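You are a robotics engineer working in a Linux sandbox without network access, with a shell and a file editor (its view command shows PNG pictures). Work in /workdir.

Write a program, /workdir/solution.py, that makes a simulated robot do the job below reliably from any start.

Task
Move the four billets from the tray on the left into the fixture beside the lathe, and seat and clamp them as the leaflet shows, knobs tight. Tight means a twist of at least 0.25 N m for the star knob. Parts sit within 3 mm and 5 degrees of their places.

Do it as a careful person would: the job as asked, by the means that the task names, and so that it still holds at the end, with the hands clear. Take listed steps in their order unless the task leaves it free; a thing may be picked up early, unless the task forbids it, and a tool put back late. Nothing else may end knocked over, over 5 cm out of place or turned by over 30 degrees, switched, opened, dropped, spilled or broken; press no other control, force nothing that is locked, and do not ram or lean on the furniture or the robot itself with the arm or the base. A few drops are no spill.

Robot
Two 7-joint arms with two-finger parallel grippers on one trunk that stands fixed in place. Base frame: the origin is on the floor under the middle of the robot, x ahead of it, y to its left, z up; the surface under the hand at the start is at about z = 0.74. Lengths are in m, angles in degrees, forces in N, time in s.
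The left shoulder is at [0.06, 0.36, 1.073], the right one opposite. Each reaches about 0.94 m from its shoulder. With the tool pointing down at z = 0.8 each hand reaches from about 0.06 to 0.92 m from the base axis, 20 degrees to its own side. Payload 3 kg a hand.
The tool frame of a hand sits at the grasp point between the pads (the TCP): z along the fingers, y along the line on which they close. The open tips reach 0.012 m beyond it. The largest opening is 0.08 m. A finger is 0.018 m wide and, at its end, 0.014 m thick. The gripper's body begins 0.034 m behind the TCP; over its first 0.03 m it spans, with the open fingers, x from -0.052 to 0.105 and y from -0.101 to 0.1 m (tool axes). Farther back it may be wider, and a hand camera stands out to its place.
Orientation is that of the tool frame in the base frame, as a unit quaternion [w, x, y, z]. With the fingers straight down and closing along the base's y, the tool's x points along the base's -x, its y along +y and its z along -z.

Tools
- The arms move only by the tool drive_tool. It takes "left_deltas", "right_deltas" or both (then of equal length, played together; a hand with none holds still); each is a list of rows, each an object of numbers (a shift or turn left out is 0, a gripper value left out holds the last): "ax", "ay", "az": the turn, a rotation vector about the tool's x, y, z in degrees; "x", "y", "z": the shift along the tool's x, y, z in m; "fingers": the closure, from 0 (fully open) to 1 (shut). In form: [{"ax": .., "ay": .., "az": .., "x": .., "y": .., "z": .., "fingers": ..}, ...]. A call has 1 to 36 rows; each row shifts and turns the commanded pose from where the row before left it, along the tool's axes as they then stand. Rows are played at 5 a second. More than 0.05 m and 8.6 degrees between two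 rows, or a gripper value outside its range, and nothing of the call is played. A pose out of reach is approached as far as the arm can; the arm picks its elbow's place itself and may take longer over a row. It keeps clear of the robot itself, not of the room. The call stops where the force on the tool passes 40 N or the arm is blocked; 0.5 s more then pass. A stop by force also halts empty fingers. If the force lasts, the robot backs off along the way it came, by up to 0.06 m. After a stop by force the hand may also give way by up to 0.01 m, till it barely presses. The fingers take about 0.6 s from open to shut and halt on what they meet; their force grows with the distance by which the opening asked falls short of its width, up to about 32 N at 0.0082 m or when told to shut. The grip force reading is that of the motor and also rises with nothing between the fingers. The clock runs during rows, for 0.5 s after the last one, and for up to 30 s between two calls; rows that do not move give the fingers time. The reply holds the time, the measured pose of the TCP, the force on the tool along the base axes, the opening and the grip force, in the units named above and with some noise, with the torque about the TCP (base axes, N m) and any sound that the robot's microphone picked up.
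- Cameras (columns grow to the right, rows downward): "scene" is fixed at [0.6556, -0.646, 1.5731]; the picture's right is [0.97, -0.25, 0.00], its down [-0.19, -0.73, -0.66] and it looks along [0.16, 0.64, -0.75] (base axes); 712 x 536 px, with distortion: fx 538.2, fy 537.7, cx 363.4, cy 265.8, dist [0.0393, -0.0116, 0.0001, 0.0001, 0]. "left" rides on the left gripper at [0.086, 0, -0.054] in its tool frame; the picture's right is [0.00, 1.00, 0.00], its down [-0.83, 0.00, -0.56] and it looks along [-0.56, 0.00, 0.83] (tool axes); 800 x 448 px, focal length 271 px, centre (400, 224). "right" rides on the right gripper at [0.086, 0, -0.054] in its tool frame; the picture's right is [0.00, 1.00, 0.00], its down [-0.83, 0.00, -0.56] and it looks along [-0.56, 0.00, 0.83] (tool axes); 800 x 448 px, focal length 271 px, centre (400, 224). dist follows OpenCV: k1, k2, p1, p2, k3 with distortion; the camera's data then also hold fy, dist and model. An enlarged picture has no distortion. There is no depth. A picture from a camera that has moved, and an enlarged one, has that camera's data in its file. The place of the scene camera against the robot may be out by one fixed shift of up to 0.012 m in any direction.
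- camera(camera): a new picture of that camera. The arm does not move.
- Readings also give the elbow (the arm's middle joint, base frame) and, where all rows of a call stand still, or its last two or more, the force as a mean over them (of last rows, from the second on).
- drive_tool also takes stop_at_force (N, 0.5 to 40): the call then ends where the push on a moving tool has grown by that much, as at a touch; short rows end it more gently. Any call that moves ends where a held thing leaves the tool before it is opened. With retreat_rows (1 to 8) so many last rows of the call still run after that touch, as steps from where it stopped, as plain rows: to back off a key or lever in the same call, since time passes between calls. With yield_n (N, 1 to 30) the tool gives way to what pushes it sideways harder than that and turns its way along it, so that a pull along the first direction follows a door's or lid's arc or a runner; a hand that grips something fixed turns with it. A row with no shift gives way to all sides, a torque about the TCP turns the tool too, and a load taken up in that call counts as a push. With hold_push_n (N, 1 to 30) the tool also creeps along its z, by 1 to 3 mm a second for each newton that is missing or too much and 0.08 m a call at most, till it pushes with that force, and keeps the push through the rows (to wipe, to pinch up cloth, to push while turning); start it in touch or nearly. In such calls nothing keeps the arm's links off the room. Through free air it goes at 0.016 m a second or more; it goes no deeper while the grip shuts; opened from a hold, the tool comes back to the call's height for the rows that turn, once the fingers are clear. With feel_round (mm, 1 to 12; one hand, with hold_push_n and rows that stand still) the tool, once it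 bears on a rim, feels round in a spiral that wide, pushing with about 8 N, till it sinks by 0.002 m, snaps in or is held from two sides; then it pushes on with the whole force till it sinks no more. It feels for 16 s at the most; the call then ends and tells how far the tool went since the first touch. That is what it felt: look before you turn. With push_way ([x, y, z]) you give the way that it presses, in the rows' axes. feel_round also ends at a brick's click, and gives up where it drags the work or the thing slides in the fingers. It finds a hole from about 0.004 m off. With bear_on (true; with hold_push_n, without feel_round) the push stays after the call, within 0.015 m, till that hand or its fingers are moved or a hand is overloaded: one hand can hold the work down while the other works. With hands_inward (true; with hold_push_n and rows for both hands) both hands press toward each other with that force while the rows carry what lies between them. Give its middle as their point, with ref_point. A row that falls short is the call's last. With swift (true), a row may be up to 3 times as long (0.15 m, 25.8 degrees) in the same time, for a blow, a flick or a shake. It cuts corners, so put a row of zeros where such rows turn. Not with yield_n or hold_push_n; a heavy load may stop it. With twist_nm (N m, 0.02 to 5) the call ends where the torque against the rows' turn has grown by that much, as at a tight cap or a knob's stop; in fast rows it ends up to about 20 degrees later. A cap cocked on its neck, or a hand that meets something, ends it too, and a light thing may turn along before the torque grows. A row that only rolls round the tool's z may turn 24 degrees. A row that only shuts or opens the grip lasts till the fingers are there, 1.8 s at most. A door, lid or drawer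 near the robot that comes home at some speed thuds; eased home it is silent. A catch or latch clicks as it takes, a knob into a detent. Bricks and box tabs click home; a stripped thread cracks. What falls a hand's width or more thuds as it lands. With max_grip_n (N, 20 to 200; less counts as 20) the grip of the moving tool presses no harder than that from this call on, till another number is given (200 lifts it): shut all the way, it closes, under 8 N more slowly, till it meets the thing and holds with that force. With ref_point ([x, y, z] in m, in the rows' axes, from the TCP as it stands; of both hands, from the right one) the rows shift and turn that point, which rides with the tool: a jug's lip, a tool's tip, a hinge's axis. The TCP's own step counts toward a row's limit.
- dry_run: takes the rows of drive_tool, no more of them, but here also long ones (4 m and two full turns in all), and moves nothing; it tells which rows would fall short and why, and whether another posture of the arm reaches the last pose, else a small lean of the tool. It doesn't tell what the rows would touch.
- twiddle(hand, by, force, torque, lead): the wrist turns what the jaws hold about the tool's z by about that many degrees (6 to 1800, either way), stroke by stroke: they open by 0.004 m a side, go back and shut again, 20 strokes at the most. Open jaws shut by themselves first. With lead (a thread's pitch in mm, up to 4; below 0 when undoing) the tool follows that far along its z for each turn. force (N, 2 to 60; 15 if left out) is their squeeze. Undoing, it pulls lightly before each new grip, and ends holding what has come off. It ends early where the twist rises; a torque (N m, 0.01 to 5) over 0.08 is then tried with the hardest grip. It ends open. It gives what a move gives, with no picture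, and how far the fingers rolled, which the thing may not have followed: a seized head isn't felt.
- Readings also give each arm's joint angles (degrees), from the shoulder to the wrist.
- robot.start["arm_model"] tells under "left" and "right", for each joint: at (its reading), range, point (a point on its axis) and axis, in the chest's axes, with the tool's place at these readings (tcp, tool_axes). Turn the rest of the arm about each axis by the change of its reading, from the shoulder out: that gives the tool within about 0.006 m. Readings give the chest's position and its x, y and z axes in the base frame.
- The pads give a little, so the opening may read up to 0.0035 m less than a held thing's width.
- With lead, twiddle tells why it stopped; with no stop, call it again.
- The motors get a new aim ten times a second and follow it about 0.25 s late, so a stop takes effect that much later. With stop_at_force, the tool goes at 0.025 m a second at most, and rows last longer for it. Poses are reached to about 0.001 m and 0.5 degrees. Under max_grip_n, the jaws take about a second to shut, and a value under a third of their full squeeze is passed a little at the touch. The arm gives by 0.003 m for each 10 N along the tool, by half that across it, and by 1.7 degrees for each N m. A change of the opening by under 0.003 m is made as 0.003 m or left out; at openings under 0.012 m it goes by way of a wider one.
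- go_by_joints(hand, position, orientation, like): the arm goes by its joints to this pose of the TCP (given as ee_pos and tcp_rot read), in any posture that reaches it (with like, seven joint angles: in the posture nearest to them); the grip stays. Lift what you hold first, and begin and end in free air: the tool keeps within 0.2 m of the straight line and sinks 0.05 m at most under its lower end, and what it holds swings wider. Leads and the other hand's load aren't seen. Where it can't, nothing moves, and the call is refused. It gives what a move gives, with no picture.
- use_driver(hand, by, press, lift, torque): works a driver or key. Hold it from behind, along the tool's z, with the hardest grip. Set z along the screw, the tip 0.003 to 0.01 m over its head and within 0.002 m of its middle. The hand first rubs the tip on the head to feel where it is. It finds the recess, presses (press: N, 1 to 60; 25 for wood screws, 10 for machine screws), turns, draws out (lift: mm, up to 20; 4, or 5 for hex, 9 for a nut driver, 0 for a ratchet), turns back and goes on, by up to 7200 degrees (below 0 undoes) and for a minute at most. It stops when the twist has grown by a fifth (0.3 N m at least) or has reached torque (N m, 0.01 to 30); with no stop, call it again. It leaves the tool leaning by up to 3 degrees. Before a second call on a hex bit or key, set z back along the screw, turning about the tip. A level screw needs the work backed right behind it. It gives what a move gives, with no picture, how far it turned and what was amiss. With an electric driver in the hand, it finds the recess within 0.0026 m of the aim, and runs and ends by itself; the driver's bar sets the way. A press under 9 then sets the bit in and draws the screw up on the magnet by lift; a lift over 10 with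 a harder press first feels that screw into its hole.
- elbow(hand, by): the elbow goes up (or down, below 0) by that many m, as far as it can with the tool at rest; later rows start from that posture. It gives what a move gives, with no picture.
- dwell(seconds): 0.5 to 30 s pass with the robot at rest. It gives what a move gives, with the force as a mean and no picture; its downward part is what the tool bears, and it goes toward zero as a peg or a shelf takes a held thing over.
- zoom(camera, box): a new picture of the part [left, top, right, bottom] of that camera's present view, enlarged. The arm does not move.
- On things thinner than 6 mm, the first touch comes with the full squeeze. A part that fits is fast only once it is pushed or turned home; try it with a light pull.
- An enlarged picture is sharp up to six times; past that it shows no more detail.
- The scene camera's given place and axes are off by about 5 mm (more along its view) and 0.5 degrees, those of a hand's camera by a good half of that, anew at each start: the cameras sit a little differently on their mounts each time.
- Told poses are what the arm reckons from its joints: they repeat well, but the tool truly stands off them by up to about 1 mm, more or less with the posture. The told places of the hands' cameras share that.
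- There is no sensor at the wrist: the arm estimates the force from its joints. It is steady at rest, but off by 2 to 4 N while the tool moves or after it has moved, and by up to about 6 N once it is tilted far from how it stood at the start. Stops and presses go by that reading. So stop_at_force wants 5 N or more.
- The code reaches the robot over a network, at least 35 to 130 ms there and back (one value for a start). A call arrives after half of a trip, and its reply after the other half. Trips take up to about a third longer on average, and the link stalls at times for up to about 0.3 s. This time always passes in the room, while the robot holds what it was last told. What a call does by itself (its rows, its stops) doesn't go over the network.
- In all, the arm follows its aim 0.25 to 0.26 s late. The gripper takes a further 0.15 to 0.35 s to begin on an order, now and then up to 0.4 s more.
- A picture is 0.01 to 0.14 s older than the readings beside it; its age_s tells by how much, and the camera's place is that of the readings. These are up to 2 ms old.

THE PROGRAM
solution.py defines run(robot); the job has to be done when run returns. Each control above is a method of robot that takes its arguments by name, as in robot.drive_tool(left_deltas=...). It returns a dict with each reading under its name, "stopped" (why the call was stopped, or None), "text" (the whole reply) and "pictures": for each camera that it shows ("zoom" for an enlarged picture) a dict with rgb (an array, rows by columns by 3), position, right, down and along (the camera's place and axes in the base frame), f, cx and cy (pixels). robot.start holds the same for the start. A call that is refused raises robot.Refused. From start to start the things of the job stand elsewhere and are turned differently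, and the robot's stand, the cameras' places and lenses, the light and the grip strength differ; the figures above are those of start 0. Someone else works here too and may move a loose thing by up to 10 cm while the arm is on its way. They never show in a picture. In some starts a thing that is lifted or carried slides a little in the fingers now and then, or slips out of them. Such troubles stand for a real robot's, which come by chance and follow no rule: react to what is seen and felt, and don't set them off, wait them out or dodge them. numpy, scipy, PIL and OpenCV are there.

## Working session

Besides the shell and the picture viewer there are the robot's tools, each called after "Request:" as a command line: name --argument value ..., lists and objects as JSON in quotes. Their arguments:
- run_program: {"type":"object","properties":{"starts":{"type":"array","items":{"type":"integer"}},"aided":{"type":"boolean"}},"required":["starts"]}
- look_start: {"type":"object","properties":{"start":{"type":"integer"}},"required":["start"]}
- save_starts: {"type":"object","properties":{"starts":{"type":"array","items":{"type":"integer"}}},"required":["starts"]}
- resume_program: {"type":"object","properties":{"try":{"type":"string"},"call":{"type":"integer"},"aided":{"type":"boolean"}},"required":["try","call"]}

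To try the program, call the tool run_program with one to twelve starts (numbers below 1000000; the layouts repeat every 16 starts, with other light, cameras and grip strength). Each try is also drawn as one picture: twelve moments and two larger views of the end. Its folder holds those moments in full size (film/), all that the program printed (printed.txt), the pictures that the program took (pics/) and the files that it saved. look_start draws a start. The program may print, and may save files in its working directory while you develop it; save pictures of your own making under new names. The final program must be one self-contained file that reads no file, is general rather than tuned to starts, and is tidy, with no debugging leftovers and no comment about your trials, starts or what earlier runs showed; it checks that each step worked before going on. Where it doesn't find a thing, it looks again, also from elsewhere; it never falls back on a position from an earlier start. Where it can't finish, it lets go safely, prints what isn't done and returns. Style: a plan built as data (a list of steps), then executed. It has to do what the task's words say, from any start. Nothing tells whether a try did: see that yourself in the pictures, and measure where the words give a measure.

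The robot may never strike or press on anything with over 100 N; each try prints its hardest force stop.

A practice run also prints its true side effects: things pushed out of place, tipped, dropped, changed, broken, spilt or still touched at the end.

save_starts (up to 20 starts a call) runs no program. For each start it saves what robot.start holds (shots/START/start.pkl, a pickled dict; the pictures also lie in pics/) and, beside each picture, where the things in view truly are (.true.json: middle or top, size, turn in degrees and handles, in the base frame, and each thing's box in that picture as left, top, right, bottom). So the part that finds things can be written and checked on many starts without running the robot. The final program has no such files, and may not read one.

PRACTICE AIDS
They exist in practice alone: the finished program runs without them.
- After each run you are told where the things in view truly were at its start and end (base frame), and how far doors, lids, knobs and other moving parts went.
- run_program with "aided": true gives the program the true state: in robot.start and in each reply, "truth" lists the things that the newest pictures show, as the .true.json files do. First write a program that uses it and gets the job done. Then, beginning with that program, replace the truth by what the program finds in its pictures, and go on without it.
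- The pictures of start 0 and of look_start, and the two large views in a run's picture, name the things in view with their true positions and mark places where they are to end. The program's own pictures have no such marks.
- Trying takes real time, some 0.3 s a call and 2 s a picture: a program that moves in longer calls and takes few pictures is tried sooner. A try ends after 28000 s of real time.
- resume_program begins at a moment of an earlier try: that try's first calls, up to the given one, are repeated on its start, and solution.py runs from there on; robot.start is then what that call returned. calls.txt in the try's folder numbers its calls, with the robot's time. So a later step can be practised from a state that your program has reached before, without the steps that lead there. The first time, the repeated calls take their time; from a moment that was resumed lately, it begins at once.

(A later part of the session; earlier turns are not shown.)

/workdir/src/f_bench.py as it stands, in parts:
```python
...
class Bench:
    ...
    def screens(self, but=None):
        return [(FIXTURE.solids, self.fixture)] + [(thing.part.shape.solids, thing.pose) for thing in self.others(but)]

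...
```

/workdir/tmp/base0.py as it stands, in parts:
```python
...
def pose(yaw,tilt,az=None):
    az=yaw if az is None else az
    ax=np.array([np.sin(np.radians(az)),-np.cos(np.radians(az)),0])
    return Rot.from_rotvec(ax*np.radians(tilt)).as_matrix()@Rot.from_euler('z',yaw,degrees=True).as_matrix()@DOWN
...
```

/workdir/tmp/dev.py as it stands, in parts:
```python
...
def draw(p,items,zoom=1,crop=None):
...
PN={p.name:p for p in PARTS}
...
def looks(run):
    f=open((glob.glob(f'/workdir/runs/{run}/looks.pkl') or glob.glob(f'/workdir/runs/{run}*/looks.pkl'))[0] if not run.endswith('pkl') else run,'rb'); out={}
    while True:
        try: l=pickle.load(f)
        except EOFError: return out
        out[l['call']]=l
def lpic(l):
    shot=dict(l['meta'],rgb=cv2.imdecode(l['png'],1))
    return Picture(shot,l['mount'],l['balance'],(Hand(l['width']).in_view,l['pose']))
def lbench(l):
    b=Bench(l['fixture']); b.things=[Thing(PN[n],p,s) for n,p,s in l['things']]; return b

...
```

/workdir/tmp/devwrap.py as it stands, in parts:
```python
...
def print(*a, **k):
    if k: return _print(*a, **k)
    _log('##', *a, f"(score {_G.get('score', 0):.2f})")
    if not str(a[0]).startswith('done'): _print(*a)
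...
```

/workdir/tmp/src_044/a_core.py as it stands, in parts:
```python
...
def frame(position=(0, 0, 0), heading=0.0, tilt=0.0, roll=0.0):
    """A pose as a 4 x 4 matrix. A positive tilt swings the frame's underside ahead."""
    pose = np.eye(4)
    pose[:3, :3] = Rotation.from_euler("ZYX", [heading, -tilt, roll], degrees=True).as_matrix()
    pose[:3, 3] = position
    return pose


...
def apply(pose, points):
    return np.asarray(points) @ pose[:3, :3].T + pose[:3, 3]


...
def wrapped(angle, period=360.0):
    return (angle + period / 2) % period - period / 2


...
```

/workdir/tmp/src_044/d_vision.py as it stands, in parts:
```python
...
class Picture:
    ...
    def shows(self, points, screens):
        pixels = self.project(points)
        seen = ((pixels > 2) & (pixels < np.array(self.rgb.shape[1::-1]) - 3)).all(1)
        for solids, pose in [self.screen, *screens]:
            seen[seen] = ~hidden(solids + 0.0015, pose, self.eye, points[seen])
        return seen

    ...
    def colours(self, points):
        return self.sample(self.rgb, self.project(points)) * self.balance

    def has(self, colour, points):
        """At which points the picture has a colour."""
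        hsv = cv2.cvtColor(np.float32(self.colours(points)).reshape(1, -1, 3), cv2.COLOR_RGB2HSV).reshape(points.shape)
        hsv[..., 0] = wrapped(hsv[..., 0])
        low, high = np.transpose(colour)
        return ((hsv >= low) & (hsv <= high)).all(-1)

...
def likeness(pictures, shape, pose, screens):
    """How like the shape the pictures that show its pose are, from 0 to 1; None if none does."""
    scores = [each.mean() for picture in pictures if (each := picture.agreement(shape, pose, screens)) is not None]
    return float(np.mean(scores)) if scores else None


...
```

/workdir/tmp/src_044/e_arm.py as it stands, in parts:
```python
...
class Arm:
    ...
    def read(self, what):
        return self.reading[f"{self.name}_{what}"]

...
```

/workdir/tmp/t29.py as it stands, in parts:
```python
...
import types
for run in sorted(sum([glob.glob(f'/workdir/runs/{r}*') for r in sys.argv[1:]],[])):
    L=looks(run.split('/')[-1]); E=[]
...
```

```bash
cd /workdir; cp -r src tmp/src_046; for d in runs/046_*; do echo -n "${d##*_} "; grep -h "pull_up" $d/trace.txt | awk '{printf "%s ", $5}'; echo; done; f() { grep -v "^chest\|^right joints\|^left joints\|SOUND\|^heard" $1 | awk -v a=$2 -v b=$3 -F'[][ ]' '/^\[/{c=$2} c>=a && c<=b' | sed 's/  */ /g' | cut -c1-200; }; grep -n "left the tool" runs/046_start128/trace.txt | cut -c1-60;  f runs/046_start128/trace.txt 100 330
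```

```text
start118 0.63 0.18 0.66 
start119 0.79 0.62 
start120 0.23 0.22 0.69 0.67 
start121 0.74 0.63 
start122 0.67 0.66 
start123 1.05 0.77 
start124 0.6 0.65 
start125 0.7 0.63 
start126 0.74 0.75 
start127 0.7 0.77 
start128 0.62 0.61 
start129 0.58 0.55 
53:[125 253s 508r]    stop drive_tool stopped in row 5 (left
55:[125 253s 508r] ## seat the near right bronze seat bush: 
283:[497 1261s 1750r]    stop drive_tool stopped in row 8 (r
285:[497 1261s 1750r] ## seat the far right short brass bill
304:[546 1350s 1819r]    stop drive_tool stopped in row 5 (l
306:[546 1350s 1819r] ## seat the near right short brass bil
[100 206s 448r] took True 0.0509 19.9 q3 15
[102 213s 462r] hold 0.78 loc [-0.2 -0. 1. ] shift [-0. 0.1 0.2] turn [ 0.1 0.1 -0. ] 
[112 222s 476r] ease True probes 0 left [ 0.4 -0.2 0.6] cmd [0. 0. 0.]
[115 226s 482r] on True bronze seat bush 0.81 [ 827.1 -100.3 779.3] [-0. 0. 0.] lean 0 
[115 226s 482r] is_at True [-0.5 -0.2 0.5] [-0. 0. 0.]
[115 226s 482r] ## done: seat the far right bronze seat bush (score 0.81)
[115 226s 483r] MOVE left bronze seat bush final 0.06 w52 lean 0>0 pick [916.6 167.9 769.6] [180. -44. 0.] sl 14 put [ 731.6 -100.5 785.6] [180. -44. 0.] sl 69
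[120 244s 499r] on True bronze seat bush 0.86 [916.7 168.5 767.4] [180. 0. 0.] lean 0 
[123 250s 503r] feel 10 left [-0.4 0. -0.2] F [-2.6 -1.4 1.5]
[124 252s 506r] took True 0.0517 19.6 q3 11
[125 253s 508r] stop drive_tool stopped in row 5 (left hand): the held thing left the tool; the commanded pose is now the measured one
[125 253s 508r] afresh [274.6 208. -55.6] [-0.1 0.3 -0.3]
[125 253s 508r] ## seat the near right bronze seat bush: the left arm stopped in row 5 (left hand): the held thing left the tool; the commanded pose is now the measured one (score 0.86)
[133 272s 532r] stock True missing [('bronze seat bush', 1), ('strap clamp', 1)]
[135 291s 566r] stray 0.78 [918.4 162.4 766.9] [0. 0. 0.]
[135 291s 566r] seen False bronze seat bush 0.77 [918.3 162.4 766.9] [0. 0. 0.] lean 0 
[137 293s 571r] stray 0.77 [918.3 162.4 766.9] [0. 0. 0.]
[137 293s 572r] seen False bronze seat bush 0.78 [918.4 162.4 766.8] [0. 0. 0.] lean 0 
[140 304s 583r] stray 0.74 [812.3 -74. 802.6] [-33.5 17.8 0.2]
[140 304s 584r] seen False bronze seat bush 0.58 [819.5 -86.7 796.2] [-25.4 2.5 -1.1] lean 3 
[143 315s 599r] stray 0.72 [907.6 167.7 772.5] [ 3. 39.5 -7. ]
[143 315s 600r] seen False bronze seat bush 0.70 [909.8 166.6 768.5] [ 4.3 39.7 -10.9] lean 41 
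[145 317s 604r] stray 0.71 [907.8 167.9 772.5] [-16. 39.4 1.2]
[145 317s 605r] seen False bronze seat bush 0.71 [909.9 166.6 768.6] [-11.7 39.1 -3.9] lean 39 
[147 319s 611r] stray 0.71 [915.1 166. 763.9] [ -48.1 28.9 -171.1]
[147 319s 611r] seen False bronze seat bush 0.71 [914.4 166.3 763.6] [ -51.8 27.8 -162.8] lean 148 
[149 322s 616r] stray 0.71 [908.4 168.5 772.5] [-22.4 35.9 1.6]
[149 322s 616r] seen False bronze seat bush 0.72 [910.6 167.1 768.9] [-22.7 37.4 1.8] lean 37 
[151 324s 622r] stray 0.71 [917.5 164.1 758.4] [ -20.1 38.5 -178.4]
[151 324s 622r] seen False bronze seat bush 0.72 [915.7 165.8 761.5] [ -19.2 36. -174.9] lean 144 
[153 326s 629r] stray 0.70 [908.6 168.5 772.5] [-30.1 34.6 0.1]
[153 326s 630r] seen False bronze seat bush 0.69 [909.8 167.7 770.4] [-29.6 33.8 0.1] lean 34 
[156 338s 642r] stray 0.70 [810.5 -71.9 805.2] [-17.4 15.9 -1.8]
[156 338s 642r] seen False bronze seat bush 0.44 [816.6 -81.3 803.5] [-25. 8.1 -3.9] lean 9 
[158 340s 648r] stray 0.68 [815.8 -80.2 775.6] [-180. -1.1 -176.9]
[158 340s 649r] seen False bronze seat bush 0.50 [825.6 -90. 771.9] [-178.1 -24.9 -174.1] lean 154 
[161 352s 668r] stray 0.66 [916.2 162.2 759.2] [-33.1 43.6 175.9]
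[161 352s 668r] seen False bronze seat bush 0.65 [917.9 160.9 755.2] [-37.4 36.2 171.6] lean 143 
[163 354s 672r] stray 0.64 [917.8 162.9 738.2] [ 179.3 -0.2 -179.3]
[163 354s 672r] seen False bronze seat bush 0.64 [920.6 165.7 734.3] [178.5 -0.4 175.1] lean 175 
[165 356s 677r] stray 0.64 [917.9 162.9 738. ] [-179.7 -0.3 -179.3]
[165 356s 677r] seen False bronze seat bush 0.64 [920.4 165.8 734.2] [-174.6 -0.3 174.9] lean 175 
[167 359s 682r] stray 0.64 [917.4 160.4 755.3] [-46.8 37.4 175.1]
[167 359s 682r] seen False bronze seat bush 0.64 [917.3 159.7 754.7] [-45.8 37.2 172.6] lean 142 
[172 402s 756r] stock True missing [('bronze seat bush', 1), ('strap clamp', 1)]
[174 426s 799r] stray 0.57 [ 818. -108.4 794.9] [0. 0. 0.]
[174 426s 800r] seen False bronze seat bush 0.70 [ 820.9 -106.2 790.9] [0. 0. 0.] lean 0 
[176 460s 887r] stray 0.80 [ 836.5 -367.4 766.4] [13. 0. 0.]
[176 460s 888r] seen True strap clamp 0.82 [ 835.8 -366.9 768. ] [12.8 0. 0. ] lean 0 
[181 476s 906r] stock True missing [('bronze seat bush', 1)]
[183 489s 929r] stray 0.82 [917.9 163.1 768.1] [0. 0. 0.]
[183 489s 929r] seen False bronze seat bush 0.82 [918. 163. 767.9] [0. 0. 0.] lean 0 
[185 491s 933r] stray 0.75 [915.3 165.7 763.1] [-49.5 20.9 179.9]
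[185 491s 934r] seen False bronze seat bush 0.76 [915.5 165.6 762.9] [-48.5 21.5 179.5] lean 158 
[187 493s 938r] stray 0.74 [915.5 165.2 762.5] [ -55.2 21.5 -178.5]
[187 493s 939r] seen False bronze seat bush 0.74 [915.5 165.2 762.4] [ -55. 21.4 -178.9] lean 159 
[189 495s 943r] stray 0.74 [915.6 165.1 762.4] [ -55.2 21.7 -178.5]
[189 495s 943r] seen False bronze seat bush 0.74 [915.7 165.3 762.6] [ -55.4 21.8 -177.9] lean 158 
[191 497s 947r] stray 0.74 [917.2 163.8 758.7] [-179.3 -13.5 -164.2]
[191 497s 948r] seen False bronze seat bush 0.74 [916.4 164.1 760.3] [-179.2 -13.5 -163.1] lean 158 
[193 499s 951r] stray 0.74 [917.2 163.7 758.7] [-179.9 -14.1 -164. ]
[193 499s 952r] seen False bronze seat bush 0.74 [915.8 165. 761.8] [ 178.7 -14. -163.8] lean 159 
[194 499s 953r] stray 0.74 [917.2 163.7 758.7] [-179.9 -14.1 -164. ]
[194 499s 953r] seen False bronze seat bush 0.74 [915.8 165. 761.8] [ 178.7 -14. -163.8] lean 159 
[196 502s 956r] stray 0.74 [911.6 170.2 774. ] [-71.1 38.4 11.9]
[196 502s 956r] seen False bronze seat bush 0.74 [912. 169.6 773. ] [-71.5 38.3 12.2] lean 40 
[198 504s 959r] stray 0.73 [918.1 162.5 761.3] [-18.3 23.2 166.1]
[198 504s 959r] seen False bronze seat bush 0.73 [919.1 161.4 758.8] [-20.3 23.8 167.1] lean 153 
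[200 506s 963r] stray 0.73 [911.8 169.8 773.3] [-57. 39.7 2.8]
[200 506s 963r] seen False bronze seat bush 0.74 [911.9 169.5 773.2] [-62. 39.2 6.3] lean 40 
[202 508s 966r] stray 0.70 [912.9 169.6 772.8] [-71.8 35.6 5.2]
[202 508s 966r] seen False bronze seat bush 0.82 [917. 164.3 770.1] [-77.9 3.8 -2. ] lean 4 
[204 510s 969r] stray 0.68 [912.4 170.7 774.8] [-74.8 35.2 -2.4]
[204 510s 969r] seen False bronze seat bush 0.81 [917.1 164.4 769.9] [-84.9 4.5 -1.6] lean 5 
[209 525s 985r] stock True missing [('bronze seat bush', 1)]
[212 556s 1027r] stray 0.85 [919.1 164. 765.9] [0. 0. 0.]
[212 556s 1028r] seen False bronze seat bush 0.85 [919.1 164. 765.9] [0. 0. 0.] lean 0 
[214 558s 1031r] stray 0.72 [915.2 157.7 741.7] [179.9 -1.3 179.1]
[214 558s 1031r] seen False bronze seat bush 0.71 [914.7 157.2 742.2] [-178.6 -1.7 178.9] lean 178 
[216 561s 1035r] stray 0.64 [910.5 152.3 772.1] [43.1 11.7 7.9]
[216 561s 1035r] seen False bronze seat bush 0.85 [918.8 163.8 766.1] [44.5 0.1 -0.1] lean 0 
[218 563s 1038r] stray 0.63 [910.9 151.8 772.4] [49.1 12.4 8.6]
[218 563s 1039r] seen False bronze seat bush 0.85 [918.9 163.9 766. ] [54. 0. -0.1] lean 0 
[220 565s 1042r] stray 0.61 [906.9 156.3 772.3] [26.2 12.5 -9. ]
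[220 565s 1043r] seen False bronze seat bush 0.85 [918.9 163.9 766. ] [22.5 0. -0.2] lean 0 
[222 568s 1045r] stray 0.61 [918.7 161.7 756.3] [ 38.6 49.3 -176.1]
[222 568s 1046r] seen False bronze seat bush 0.65 [919.8 165.7 752.3] [ 36.6 50. -173.8] lean 130 
[224 570s 1048r] stray 0.61 [916.4 164.1 756.9] [ 43.3 51.3 -174.6]
[224 570s 1049r] seen False bronze seat bush 0.64 [919.3 165.1 752.9] [ 42.3 49.4 -175. ] lean 130 
[226 572s 1051r] stray 0.59 [920.1 161.5 755.3] [ 23.4 51.3 -171.3]
[226 572s 1052r] seen False bronze seat bush 0.64 [921.7 165.4 752. ] [ 29.4 51.2 -171.4] lean 128 
[229 583s 1062r] stray 0.56 [813.4 -96.2 801.5] [-32.4 23.5 7.6]
[229 583s 1063r] seen False bronze seat bush 0.68 [ 820.3 -104.7 795.7] [-21.6 -6.2 0.7] lean 6 
[229 583s 1063r] ## seat the near right bronze seat bush: no bronze seat bush is to be seen (score 0.68)
[235 601s 1080r] stock True missing [('bronze seat bush', 1)]
[237 620s 1106r] stray 0.79 [917.7 163.2 768.3] [0. 0. 0.]
[237 620s 1106r] seen False bronze seat bush 0.80 [917.6 163.2 768.3] [0. 0. 0.] lean 0 
[240 631s 1116r] stray 0.73 [818.7 -75.2 794.2] [0. 0. 0.]
[240 631s 1116r] seen False bronze seat bush 0.38 [819.8 -77.4 792.7] [0. 0. 0.] lean 0 
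[243 642s 1124r] stray 0.73 [916. 164.8 772.2] [-58. 6.9 -0.1]
[243 642s 1125r] seen False bronze seat bush 0.80 [917.7 163.1 768.3] [-58.9 -0.1 0. ] lean 0 
[246 652s 1131r] stray 0.73 [818.6 -75.5 794.3] [0. 0. 0.]
[246 652s 1132r] seen False bronze seat bush 0.48 [823.7 -86.5 788.1] [8. 0.3 1.5] lean 2 
[249 663s 1138r] stray 0.72 [916.6 165.1 772.1] [-86.3 8.3 -4.9]
[249 663s 1139r] seen False bronze seat bush 0.80 [917.7 163.2 768.4] [-91.9 0.4 -0.1] lean 0 
[251 665s 1141r] stray 0.72 [916.7 165. 772.1] [-92.4 8.1 -5.6]
[251 665s 1142r] seen False bronze seat bush 0.80 [917.8 163.1 768.2] [-92.7 0.2 -0.2] lean 0 
[253 667s 1143r] stray 0.66 [916.1 166.2 771.7] [-73.7 18.1 -4.7]
[253 667s 1144r] seen False bronze seat bush 0.75 [917.5 164.3 768.2] [-69.3 10. -3.7] lean 11 
[255 670s 1146r] stray 0.64 [921.3 156.5 745. ] [ 179.3 -14.8 -163. ]
[255 670s 1147r] seen False bronze seat bush 0.63 [921.9 156.6 744.3] [ 179.2 -14.6 -162. ] lean 157 
[257 672s 1148r] stray 0.64 [922.1 160.4 753.4] [ -60.7 35.3 -164.8]
[257 672s 1149r] seen False bronze seat bush 0.64 [922.2 160. 752.4] [ -63.3 35.3 -163.8] lean 142 
[259 674s 1151r] stray 0.63 [921.9 160.4 753.6] [-16.8 36.5 168.8]
[259 674s 1152r] seen False bronze seat bush 0.65 [922.3 160. 752.1] [-17.2 36.6 167.6] lean 142 
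[261 676s 1154r] stray 0.63 [919.9 159.9 753.6] [-28.8 22.3 171.7]
[261 676s 1154r] seen False bronze seat bush 0.61 [919.9 159.8 753.9] [-28.4 22.6 169.4] lean 155 
[263 679s 1156r] stray 0.59 [917.8 164. 739.1] [ 174.1 1.6 -172.3]
[263 679s 1157r] seen False bronze seat bush 0.58 [918.9 164.4 738.7] [ 173.3 5.9 -174.4] lean 172 
[266 690s 1162r] stray 0.57 [817.3 -60.6 775.3] [-179.8 1. -179. ]
[266 690s 1163r] seen False bronze seat bush 0.37 [817.3 -59.3 775.8] [-179.4 0.8 -179.4] lean 179 
[270 699s 1168r] stock True missing [('bronze seat bush', 1)]
[272 722s 1201r] stray 0.59 [ 812.5 -336.9 756.8] [-153.2 55.7 168.3]
[272 722s 1202r] seen True bronze seat bush 0.59 [ 810.6 -336.8 760.6] [-157.5 57. 171.7] lean 123 
[272 722s 1212r] MOVE right strap clamp relay 0.18 w24 lean 0>0 pick [ 874.8 -358. 773. ] [12.8 8. 0. ] sl 12 put [659.6 151.5 764.1] [90. 8. 0.] sl 28
[275 737s 1219r] on True strap clamp 0.87 [ 834.9 -366.6 769.4] [12.9 0. 0. ] lean 0 
[279 743s 1222r] feel 10 left [-0.2 0.1 -0.2] F [-0.2 0.4 1.4]
[280 745s 1224r] took True 0.0239 19.9 q3 3
[283 757s 1238r] hold 0.88 loc [0. 0. 0.] shift [ 0.1 0.4 -0.2] turn [-0. -0.4 -0. ] 
[289 764s 1245r] ease True probes 0 left [ 0.2 -0. 1.2] cmd [0. 0. 0.]
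[291 767s 1249r] MOVE right bronze seat bush relay 0.32 w44 lean 123>90 pick [ 829.6 -333.6 777.8] [20.1 3.5 12.6] sl 27 put [ 631.8 -126.4 771.9] [ 45. -30. 0.] sl 77
[294 775s 1255r] on True bronze seat bush 0.51 [ 803.7 -345.3 762.8] [-147.2 45.4 165.8] lean 133 
[294 775s 1255r] took False 0.058 0.0 q3 10
[294 775s 1257r] MOVE right bronze seat bush relay 0.45 w44 lean 133>90 pick [ 817.7 -343.3 782.5] [15.7 35.1 13.4] sl 115 put [635.6 -40.8 772.5] [90. -8. 0.] sl 128
[297 780s 1261r] on True bronze seat bush 0.55 [ 817.2 -350.5 762.1] [-149.8 29.9 168.4] lean 148 
[297 780s 1261r] took False 0.058 0.0 q3 30
[297 780s 1262r] MOVE right bronze seat bush relay 0.43 w44 lean 148>90 pick [ 827.4 -350.3 786. ] [16.7 26.7 8.8] sl 97 put [635.6 -38.8 771.8] [ 90. -32. 0.] sl 76
[300 785s 1266r] on False bronze seat bush 0.49 [ 826. -347.7 762.1] [-153.5 36.9 171.8] lean 142 
[300 785s 1266r] ## seat the near right bronze seat bush: the bronze seat bush is not where it should be (score 0.49)
[306 800s 1276r] stock True missing [('bronze seat bush', 1)]
[310 832s 1315r] stock True missing [('bronze seat bush', 1)]
[312 859s 1349r] stray 0.71 [ 826.3 -117.2 796.1] [0. 0. 0.]
[312 859s 1350r] seen False bronze seat bush 0.66 [ 821.2 -107.1 789.9] [-0.7 -1.6 -3.2] lean 4 
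[313 859s 1351r] stray 0.71 [ 826.3 -117.2 796.1] [0. 0. 0.]
[313 859s 1352r] seen False bronze seat bush 0.66 [ 821.2 -107.2 789.9] [-0.1 -1.7 -3. ] lean 3 
[318 874s 1362r] stock True missing [('bronze seat bush', 1)]
[320 889s 1381r] stray 0.80 [918.7 162.6 766.9] [0. 0. 0.]
[320 889s 1381r] seen False bronze seat bush 0.80 [918.7 162.6 766.9] [0. 0. 0.] lean 0 
[322 891s 1383r] stray 0.72 [912.8 161.4 772.1] [21.2 7.6 5.1]
[322 891s 1384r] seen False bronze seat bush 0.80 [917.8 162.7 768.1] [24.5 0.2 0.5] lean 1 
[324 893s 1386r] stray 0.70 [913. 161.2 772.1] [44.8 8.9 3.8]
[324 893s 1386r] seen False bronze seat bush 0.80 [917.8 162.6 768.1] [44.6 0.7 0.7] lean 1 
[326 896s 1388r] stray 0.66 [915. 166.1 743.3] [ 173.9 -0.6 -176.8]
[326 896s 1389r] seen False bronze seat bush 0.66 [914.4 166.5 743.9] [ 176.6 -0.2 -177.5] lean 177 
[328 898s 1391r] stray 0.66 [914.7 166.1 743.6] [ 174.4 -1. -176.9]
[328 898s 1391r] seen False bronze seat bush 0.66 [914.2 166. 743.6] [ 166.4 0.4 -177.6] lean 178 
[330 900s 1393r] stray 0.66 [919.4 162.4 753. ] [ -32.1 32.3 -170.2]
[330 900s 1394r] seen False bronze seat bush 0.65 [920.1 162.2 751.9] [ -31.9 32.5 -171.6] lean 147 
```

```bash
cd /workdir; cat tmp/t26.py; f() { grep -v "^chest\|^right joints\|^left joints\|SOUND\|^heard" $1 | awk -v a=$2 -v b=$3 -F'[][ ]' '/^\[/{c=$2} c>=a && c<=b' | sed 's/  */ /g' | cut -c1-200; }; f runs/046_start128/trace.txt 331 470 | grep -v "stray\|seen False.*lean [0-9][0-9]"
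```

```text
exec(open('/workdir/tmp/dev.py').read())
ims=[]
for spec in sys.argv[1:]:
    run,call=spec.split(':')[:2]; l=looks(run)[int(call)]; p=lpic(l); b=lbench(l); lchart(b,run)
    t=b.things[-1]; b.things.remove(t)
    sc,pose=measure([p],t.part,t.pose,b.screens()); part=t.part
    faces = apply(pose, part.shape.coat[part.shape.normals @ pose[2, :3] > 0.6]); sh=p.shows(faces,b.screens())
    hsv=cv2.cvtColor(np.float32(p.colours(faces[sh])).reshape(1,-1,3),cv2.COLOR_RGB2HSV)[0]
    print(spec,round(sc,2),pose[:3,3]*1000,round(lean(pose)),'vac',b.vacant(part,pose,.004),'col',len(faces),sh.sum(),p.has(part.colour,faces[sh]).mean(),'hsv',np.percentile(wrapped(hsv[:,0]),[10,50,90]),np.percentile(hsv[:,1],[10,50,90]),np.percentile(hsv[:,2],[10,50,90]))
    ims.append(draw(p,[(part.shape,pose,b.screens())],4,(320,320)))
save(ims,4)
[334 905s 1399r] seen False bronze seat bush 0.80 [918.6 162.5 767. ] [13.7 0.3 0.6] lean 1 
[345 928s 1416r] stock True missing [('bronze seat bush', 1)]
[348 961s 1456r] seen False bronze seat bush 0.82 [919.4 164.8 765.8] [0. 0. 0.] lean 0 
[350 963s 1459r] seen False bronze seat bush 0.82 [919.4 164.8 765.8] [0. 0. 0.] lean 0 
[356 971s 1467r] seen False bronze seat bush 0.73 [915.3 158.4 771.7] [29.4 5.9 -2.4] lean 6 
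[358 973s 1470r] seen False bronze seat bush 0.82 [919.2 164.5 766.1] [88.6 0. -0.3] lean 0 
[360 975s 1472r] seen False bronze seat bush 0.81 [919.1 164.1 766.4] [88.3 0.2 -0. ] lean 0 
[362 977s 1475r] seen False bronze seat bush 0.82 [919.2 164.5 766.1] [62.8 0.2 -0. ] lean 0 
[364 980s 1478r] ## seat the near right bronze seat bush: no bronze seat bush is to be seen (score 0.57)
[370 994s 1487r] stock True missing [('bronze seat bush', 1)]
[372 1017s 1518r] seen False bronze seat bush 0.55 [ 816.6 -117.3 801.7] [128.8 -0.5 4.4] lean 4 
[380 1032s 1532r] stock True missing [('bronze seat bush', 1)]
[382 1060s 1567r] afresh [ 0.5 0.3 -0.1] [-0.2 0.1 0.1]
[382 1060s 1567r] unwound right [-29. -20. 17. 144. 7. 56. -17.] -> [ -4. -19. -6. 143. -3. 56. -9.]
[386 1070s 1575r] stock True missing [('bronze seat bush', 1)]
[388 1083s 1591r] seen True bronze seat bush 0.80 [918.3 162.7 767.5] [0. 0. 0.] lean 0 
[388 1083s 1592r] MOVE left bronze seat bush final 0.06 w52 lean 0>0 pick [918.3 162.7 769.5] [180. -44. 0.] sl 11 put [ 731.6 -100.5 785.6] [180. -44. 0.] sl 69
[391 1094s 1598r] on True bronze seat bush 0.84 [917.7 162.7 767.7] [180. 0. 0.] lean 0 
[395 1101s 1601r] feel 10 left [ 0.2 -0.3 0.1] F [-1. -1.5 1.6]
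[396 1102s 1602r] took True 0.0513 20.4 q3 7
[399 1112s 1610r] hold 0.90 loc [-0. 0.4 0.6] shift [ 0. -0.1 -0. ] turn [-0.1 0.1 -0.1] 
[408 1121s 1617r] ease True probes 0 left [ 0.8 -0.1 0.6] cmd [0. 0. 0.]
[411 1124s 1620r] on True bronze seat bush 0.90 [ 731.8 -100.4 779.4] [-0. 0. 0.] lean 0 
[411 1124s 1620r] is_at True [ 0.2 0. -0.3] [0. 0. 0.]
[411 1124s 1620r] ## done: seat the near right bronze seat bush (score 0.90)
[411 1124s 1620r] MOVE left long aluminium billet final 0.51 w36 lean 0>0 pick [753.2 388.7 812. ] [-15. 22. 0.] sl 172 put [827.6 -0.5 818.6] [-15. 22. 0.] sl 23
[414 1133s 1626r] on True long aluminium billet 0.75 [753.5 389.1 819.4] [-15. -0. 0.] lean 0 
[418 1139s 1629r] feel 10 left [0.2 0.5 0.1] F [-0.5 0.7 0.8]
[419 1141s 1631r] took True 0.0356 20.0 q3 14
[422 1150s 1643r] hold 0.74 loc [-0.2 -0.3 0.5] shift [ 0.2 -1. 0. ] turn [ 0.3 0. -0.1] 
[438 1164s 1657r] ease True probes 0 left [-0.1 -0.3 0.7] cmd [0. 0. 0.]
[441 1168s 1661r] on True long aluminium billet 0.76 [828. -0.7 826.5] [-0. 0. 0.] lean 0 
[441 1168s 1661r] is_at True [ 0.4 -0.2 0.9] [0. 0. 0.]
[441 1168s 1661r] ## done: seat the far left long aluminium billet (score 0.76)
[441 1168s 1661r] MOVE left long aluminium billet final 0.75 w36 lean 0>0 pick [857.3 325.5 810.6] [-15. 6. 0.] sl 27 put [731.6 -0.5 818.6] [-45. 6. 0.] sl 63
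[444 1173s 1664r] on True long aluminium billet 0.72 [857. 325.4 819.5] [-15. 0. 0.] lean 0 
[446 1177s 1666r] feel 10 left [-0.2 -0.2 0.1] F [ 0.3 -0.6 1.3]
[447 1178s 1668r] took True 0.0356 20.1 q3 25
[449 1185s 1676r] hold 0.76 loc [ 0.1 -0.3 0.4] shift [ 0.8 -0.6 -0.3] turn [ 0.3 0.3 -0. ] 
[464 1198s 1694r] ease True probes 0 left [0. 0.5 0.3] cmd [0. 0. 0.]
[467 1202s 1698r] on True long aluminium billet 0.85 [731.9 -0.3 826.8] [-0. 0. 0.] lean 0 
[467 1202s 1698r] is_at True [0.3 0.1 1.2] [0. 0. 0.]
[467 1202s 1698r] ## done: seat the near left long aluminium billet (score 0.85)
[467 1202s 1698r] MOVE left short brass billet relay 0.19 w30 lean 0>0 pick [837.7 409.9 796.5] [-15. 0. 0.] sl 24 put [635.6 -50.5 795.6] [-90. 0. 0.] sl 96
[470 1207s 1703r] on True short brass billet 0.83 [837.4 409.1 805.9] [-15. 0. 0.] lean 0 
```

```bash
cd /workdir; python tmp/t26.py 046_start128:135 046_start128:183 046_start128:212 046_start128:237 046_start128:320 046_start128:348 046_start128:388 046_start128:272; python - <<'EOF'
exec(open('/workdir/tmp/dev.py').read())
L=looks('046_start128')
a=cv2.imread('/workdir/tmp/a.png')[:,:,::-1]
b=np.hstack([draw(lpic(L[c]),[]) for c in (135,272)])
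b=cv2.resize(b,(1280,358))
cv2.imwrite('/workdir/tmp/a.png',np.vstack([a,b])[:,:,::-1])
print({l['hand']:l['balance']*255 for l in L.values()})
EOF
```

```text
046_start128:135 0.0 [910.36 154.42 766.85] 0 vac True col 72 22 1.0 hsv [27.05 28.99 30.27] [0.68 0.86 0.94] [0.2  0.28 0.36]
046_start128:183 0.0 [909.87 155.07 768.12] 0 vac True col 72 22 1.0 hsv [26.32 28.93 30.61] [0.68 0.8  0.94] [0.19 0.28 0.37]
046_start128:212 0.0 [911.08 155.99 765.88] 0 vac True col 72 21 1.0 hsv [26.42 29.77 31.45] [0.66 0.84 0.94] [0.19 0.3  0.39]
046_start128:237 0.0 [909.69 155.17 768.27] 0 vac True col 72 22 1.0 hsv [25.89 28.16 31.1 ] [0.66 0.8  0.95] [0.18 0.26 0.35]
046_start128:320 0.0 [910.69 154.59 766.94] 0 vac True col 72 21 0.9523809523809523 hsv [25.17 28.03 31.69] [0.69 0.84 0.95] [0.17 0.23 0.33]
046_start128:348 0.0 [911.43 156.75 765.86] 0 vac True col 72 22 1.0 hsv [24.83 28.57 31.65] [0.67 0.86 0.93] [0.18 0.28 0.39]
046_start128:388 0.83 [918.21 162.53 767.66] 0 vac True col 72 47 0.9361702127659575 hsv [29.69 31.01 32.47] [0.59 0.69 0.75] [0.25 0.33 0.43]
046_start128:272 0.58 [ 810.3  -335.96  760.8 ] 122 vac True col 42 42 0.6190476190476191 hsv [12.98 18.6  23.54] [0.61 0.84 0.98] [0.15 0.28 0.36]
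{'right': array([1.14, 1.12, 1.12]), 'left': array([1.09, 1.11, 1.12])}
```

View /workdir/tmp/a.png

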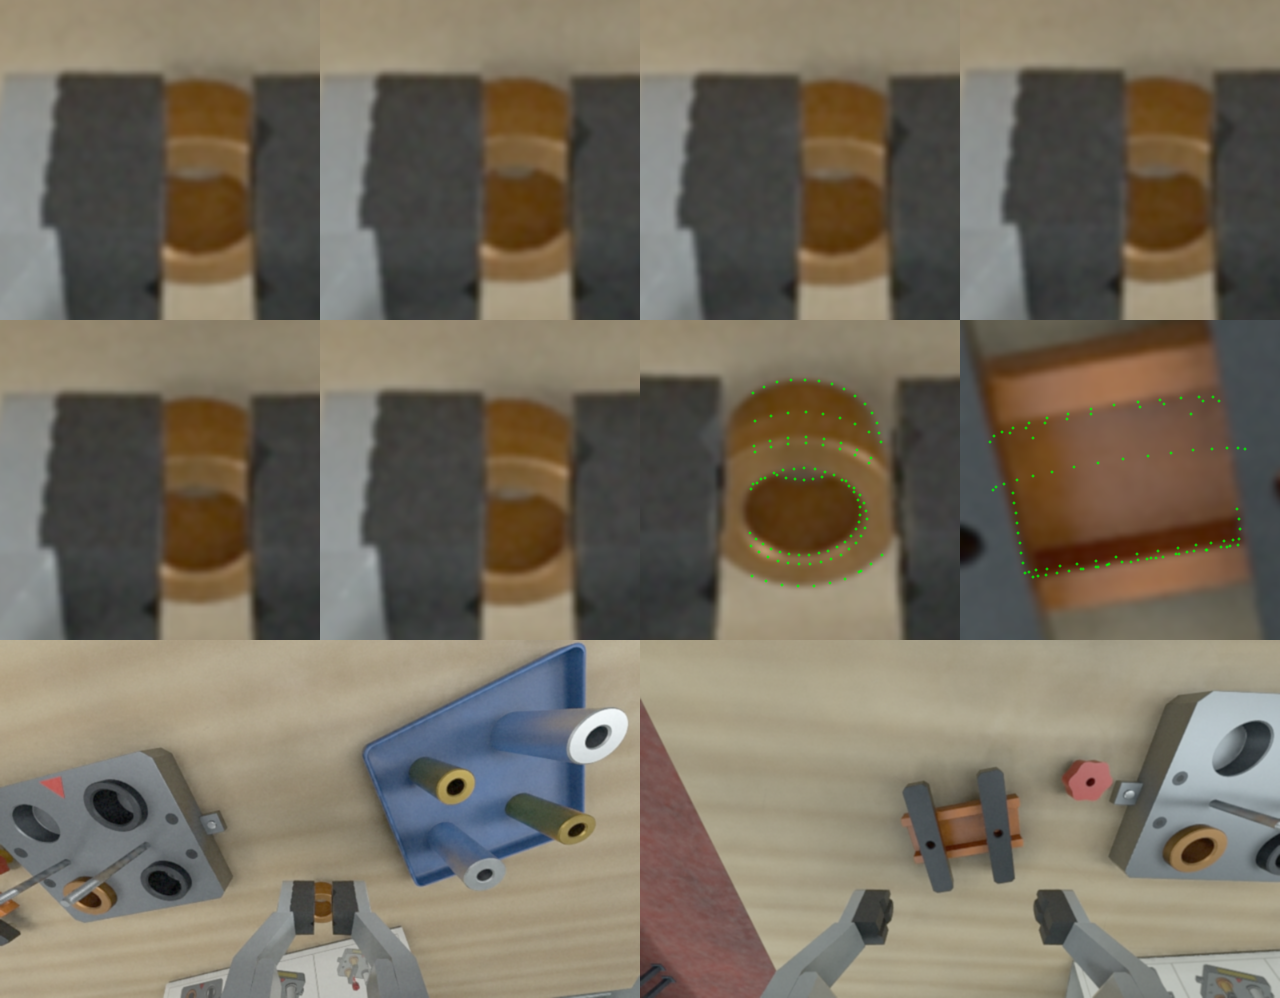

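```bash
cd /workdir; cat > tmp/t31.py <<'EOF'
# close-look confirmations: likeness of close picture alone and colour share
exec(open('/workdir/tmp/dev.py').read())
import re,os
for run in sorted(sum([glob.glob(f'/workdir/runs/{r}*') for r in sys.argv[1:]],[])):
    calls=[(int(m[1]),m[2],np.array(m[3].split(),float),np.array(m[4].split(),float),m[5]) for m in re.finditer(r'\[(\d+) \S+ \S+\]   seen True (.*?) \d\.\d\d \[(.*?)\] \[(.*?)\] (.*)',open(run+'/trace.txt').read())]
    if not calls: continue
    L=looks(run.split('/')[-1])
    for c,name,pos,ang,rest in calls:
        l=L[c]; p=lpic(l); b=lbench(l); b.things.pop(); part=PN[name]; pose=frame(pos/1000,*ang)
        faces = apply(pose, part.shape.coat[part.shape.normals @ pose[2, :3] > 0.6]); sh=p.shows(faces,b.screens())
        if sh.sum()<3: print(run[-12:],c,name,'hidden'); continue
        hsv=cv2.cvtColor(np.float32(p.colours(faces[sh])).reshape(1,-1,3),cv2.COLOR_RGB2HSV)[0]
        print(run[-12:],c,name[:12],f'{likeness([p],part.shape,pose,b.screens()) or 0:.2f} col {p.has(part.colour,faces[sh]).mean():.2f}',np.percentile(wrapped(hsv[:,0]),[20,50,80]).round(),re.sub(r'\s+',' ',rest))
EOF
python tmp/t31.py 041 042 045 046 > tmp/o1.txt; grep -c . tmp/o1.txt; grep bronze tmp/o1.txt; echo; awk '{for(i=1;i<=NF;i++) if($i=="col" && $(i-1)<0.72) print}' tmp/o1.txt
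```

```text
140
041_start107 92 bronze seat  0.81 col 1.00 [31. 31. 32.] lean 0 
041_start111 88 bronze seat  0.80 col 0.99 [32. 32. 33.] lean 0 
s/042_start0 89 bronze seat  0.74 col 0.96 [32. 32. 34.] lean 0 err [-0.7 0.3 0.3] ttilt 0
/042_start11 150 bronze seat  0.77 col 0.94 [30. 32. 33.] lean 0 err [-0.1 -0.1 -0.1] ttilt 0
/042_start11 168 bronze seat  0.77 col 1.00 [31. 32. 33.] lean 0 err [ 0.5 -1.1 -0.2] ttilt 0
s/042_start2 92 bronze seat  0.76 col 0.94 [31. 32. 32.] lean 0 err [-0.8 1.7 -0.4] ttilt 0
s/042_start3 112 bronze seat  0.81 col 0.99 [31. 32. 33.] lean 0 err [ 1.3 -0.7 0.1] ttilt 0
/045_start11 121 bronze seat  0.82 col 1.00 [30. 32. 33.] lean 0 err [ 0.1 -0.9 -0.4] ttilt 0
/045_start11 132 bronze seat  0.73 col 1.00 [31. 32. 33.] lean 0 err [ 0.3 -0.6 0.2] ttilt 0
s/045_start5 93 bronze seat  0.82 col 0.85 [30. 31. 32.] lean 0 err [ 0.1 -0.5 -0.7] ttilt 0
s/045_start8 115 bronze seat  0.83 col 1.00 [30. 30. 31.] lean 0 err [ 0.5 -1. -0.6] ttilt 0
s/045_start8 157 bronze seat  0.70 col 1.00 [29. 30. 31.] lean 77 err [ 0.2 -0.4 0.8] ttilt 77
046_start128 272 bronze seat  0.61 col 0.60 [15. 19. 21.] lean 123 
046_start128 388 bronze seat  0.83 col 0.98 [30. 31. 32.] lean 0 

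/042_start11 267 long alumini 0.60 col 0.87 [-173. -160.  100.] lean 90 err [ 0.4 -0.6 0.5] ttilt 90
/042_start11 319 long alumini 0.70 col 0.88 [-168.  -59.  151.] lean 90 err [ 0. -0.2 0.1] ttilt 90
/042_start11 662 strap clamp 0.68 col 0.99 [-160. -155.   41.] lean 38 
s/042_start3 348 strap clamp 0.71 col 1.00 [-158. -151.   46.] lean 44 err [-0.2 -0. 0.6] ttilt 41
s/042_start4 141 long alumini 0.69 col 0.83 [-173. -165. -147.] lean 91 err [-0.2 -0.5 -0.7] ttilt 90
s/042_start4 143 long alumini 0.68 col 0.68 [-165. -159.   48.] lean 89 err [-0.6 -1. 0. ] ttilt 90
s/042_start4 190 long alumini 0.66 col 0.79 [-174. -165.  129.] lean 90 err [-1.5 -0.7 -0.1] ttilt 90
s/042_start4 262 long alumini 0.66 col 0.83 [-175. -167. -146.] lean 90 err [-0.9 -0.1 0.5] ttilt 90
s/042_start4 289 long alumini 0.63 col 0.56 [-173. -165. -146.] lean 91 err [-0.1 -0.3 -0.8] ttilt 90
s/042_start4 331 long alumini 0.65 col 0.62 [-169. -160. -144.] lean 90 err [-0.2 -0.4 -0.1] ttilt 90
s/042_start4 358 long alumini 0.61 col 0.82 [-171. -164.   63.] lean 91 err [ 0.5 -0.8 -1.4] ttilt 90
s/042_start4 395 long alumini 0.64 col 0.83 [-172. -168. -146.] lean 91 err [ 0.3 -0.6 -0.3] ttilt 90
s/042_start5 453 star knob 0.58 col 0.60 [ 3. 11. 43.] lean 40 err [ 3.5 -7.3 -8.8] ttilt 142
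s/042_start5 532 star knob 0.59 col 0.54 [ 3. 10. 44.] lean 38 err [ 4.4 -7.4 -10.1] ttilt 142
s/042_start5 571 star knob 0.60 col 0.58 [ 3. 11. 44.] lean 36 err [ 4.2 -6.7 -10.3] ttilt 142
s/042_start5 592 star knob 0.59 col 0.54 [ 3. 11. 43.] lean 37 err [ 4.7 -6.6 -10.7] ttilt 142
s/042_start5 759 star knob 0.60 col 0.58 [ 3. 11. 44.] lean 37 err [ 4. -7.2 -9.3] ttilt 142
s/042_start5 806 star knob 0.60 col 0.58 [ 3. 10. 44.] lean 36 err [ 4.4 -6.7 -10.4] ttilt 142
s/042_start8 474 star knob 0.63 col 0.62 [ 3.  9. 39.] lean 0 err [-2.9 -0.7 -8.3] ttilt 164
s/045_start3 637 star knob 0.67 col 1.00 [3. 3. 4.] lean 90 err [ 1.2 -1. -0.7] ttilt 90
s/045_start3 660 star knob 0.71 col 1.00 [3. 3. 4.] lean 89 err [ 1.6 -1.1 0. ] ttilt 90
s/045_start8 157 bronze seat  0.70 col 1.00 [29. 30. 31.] lean 77 err [ 0.2 -0.4 0.8] ttilt 77
046_start128 272 bronze seat  0.61 col 0.60 [15. 19. 21.] lean 123 
```

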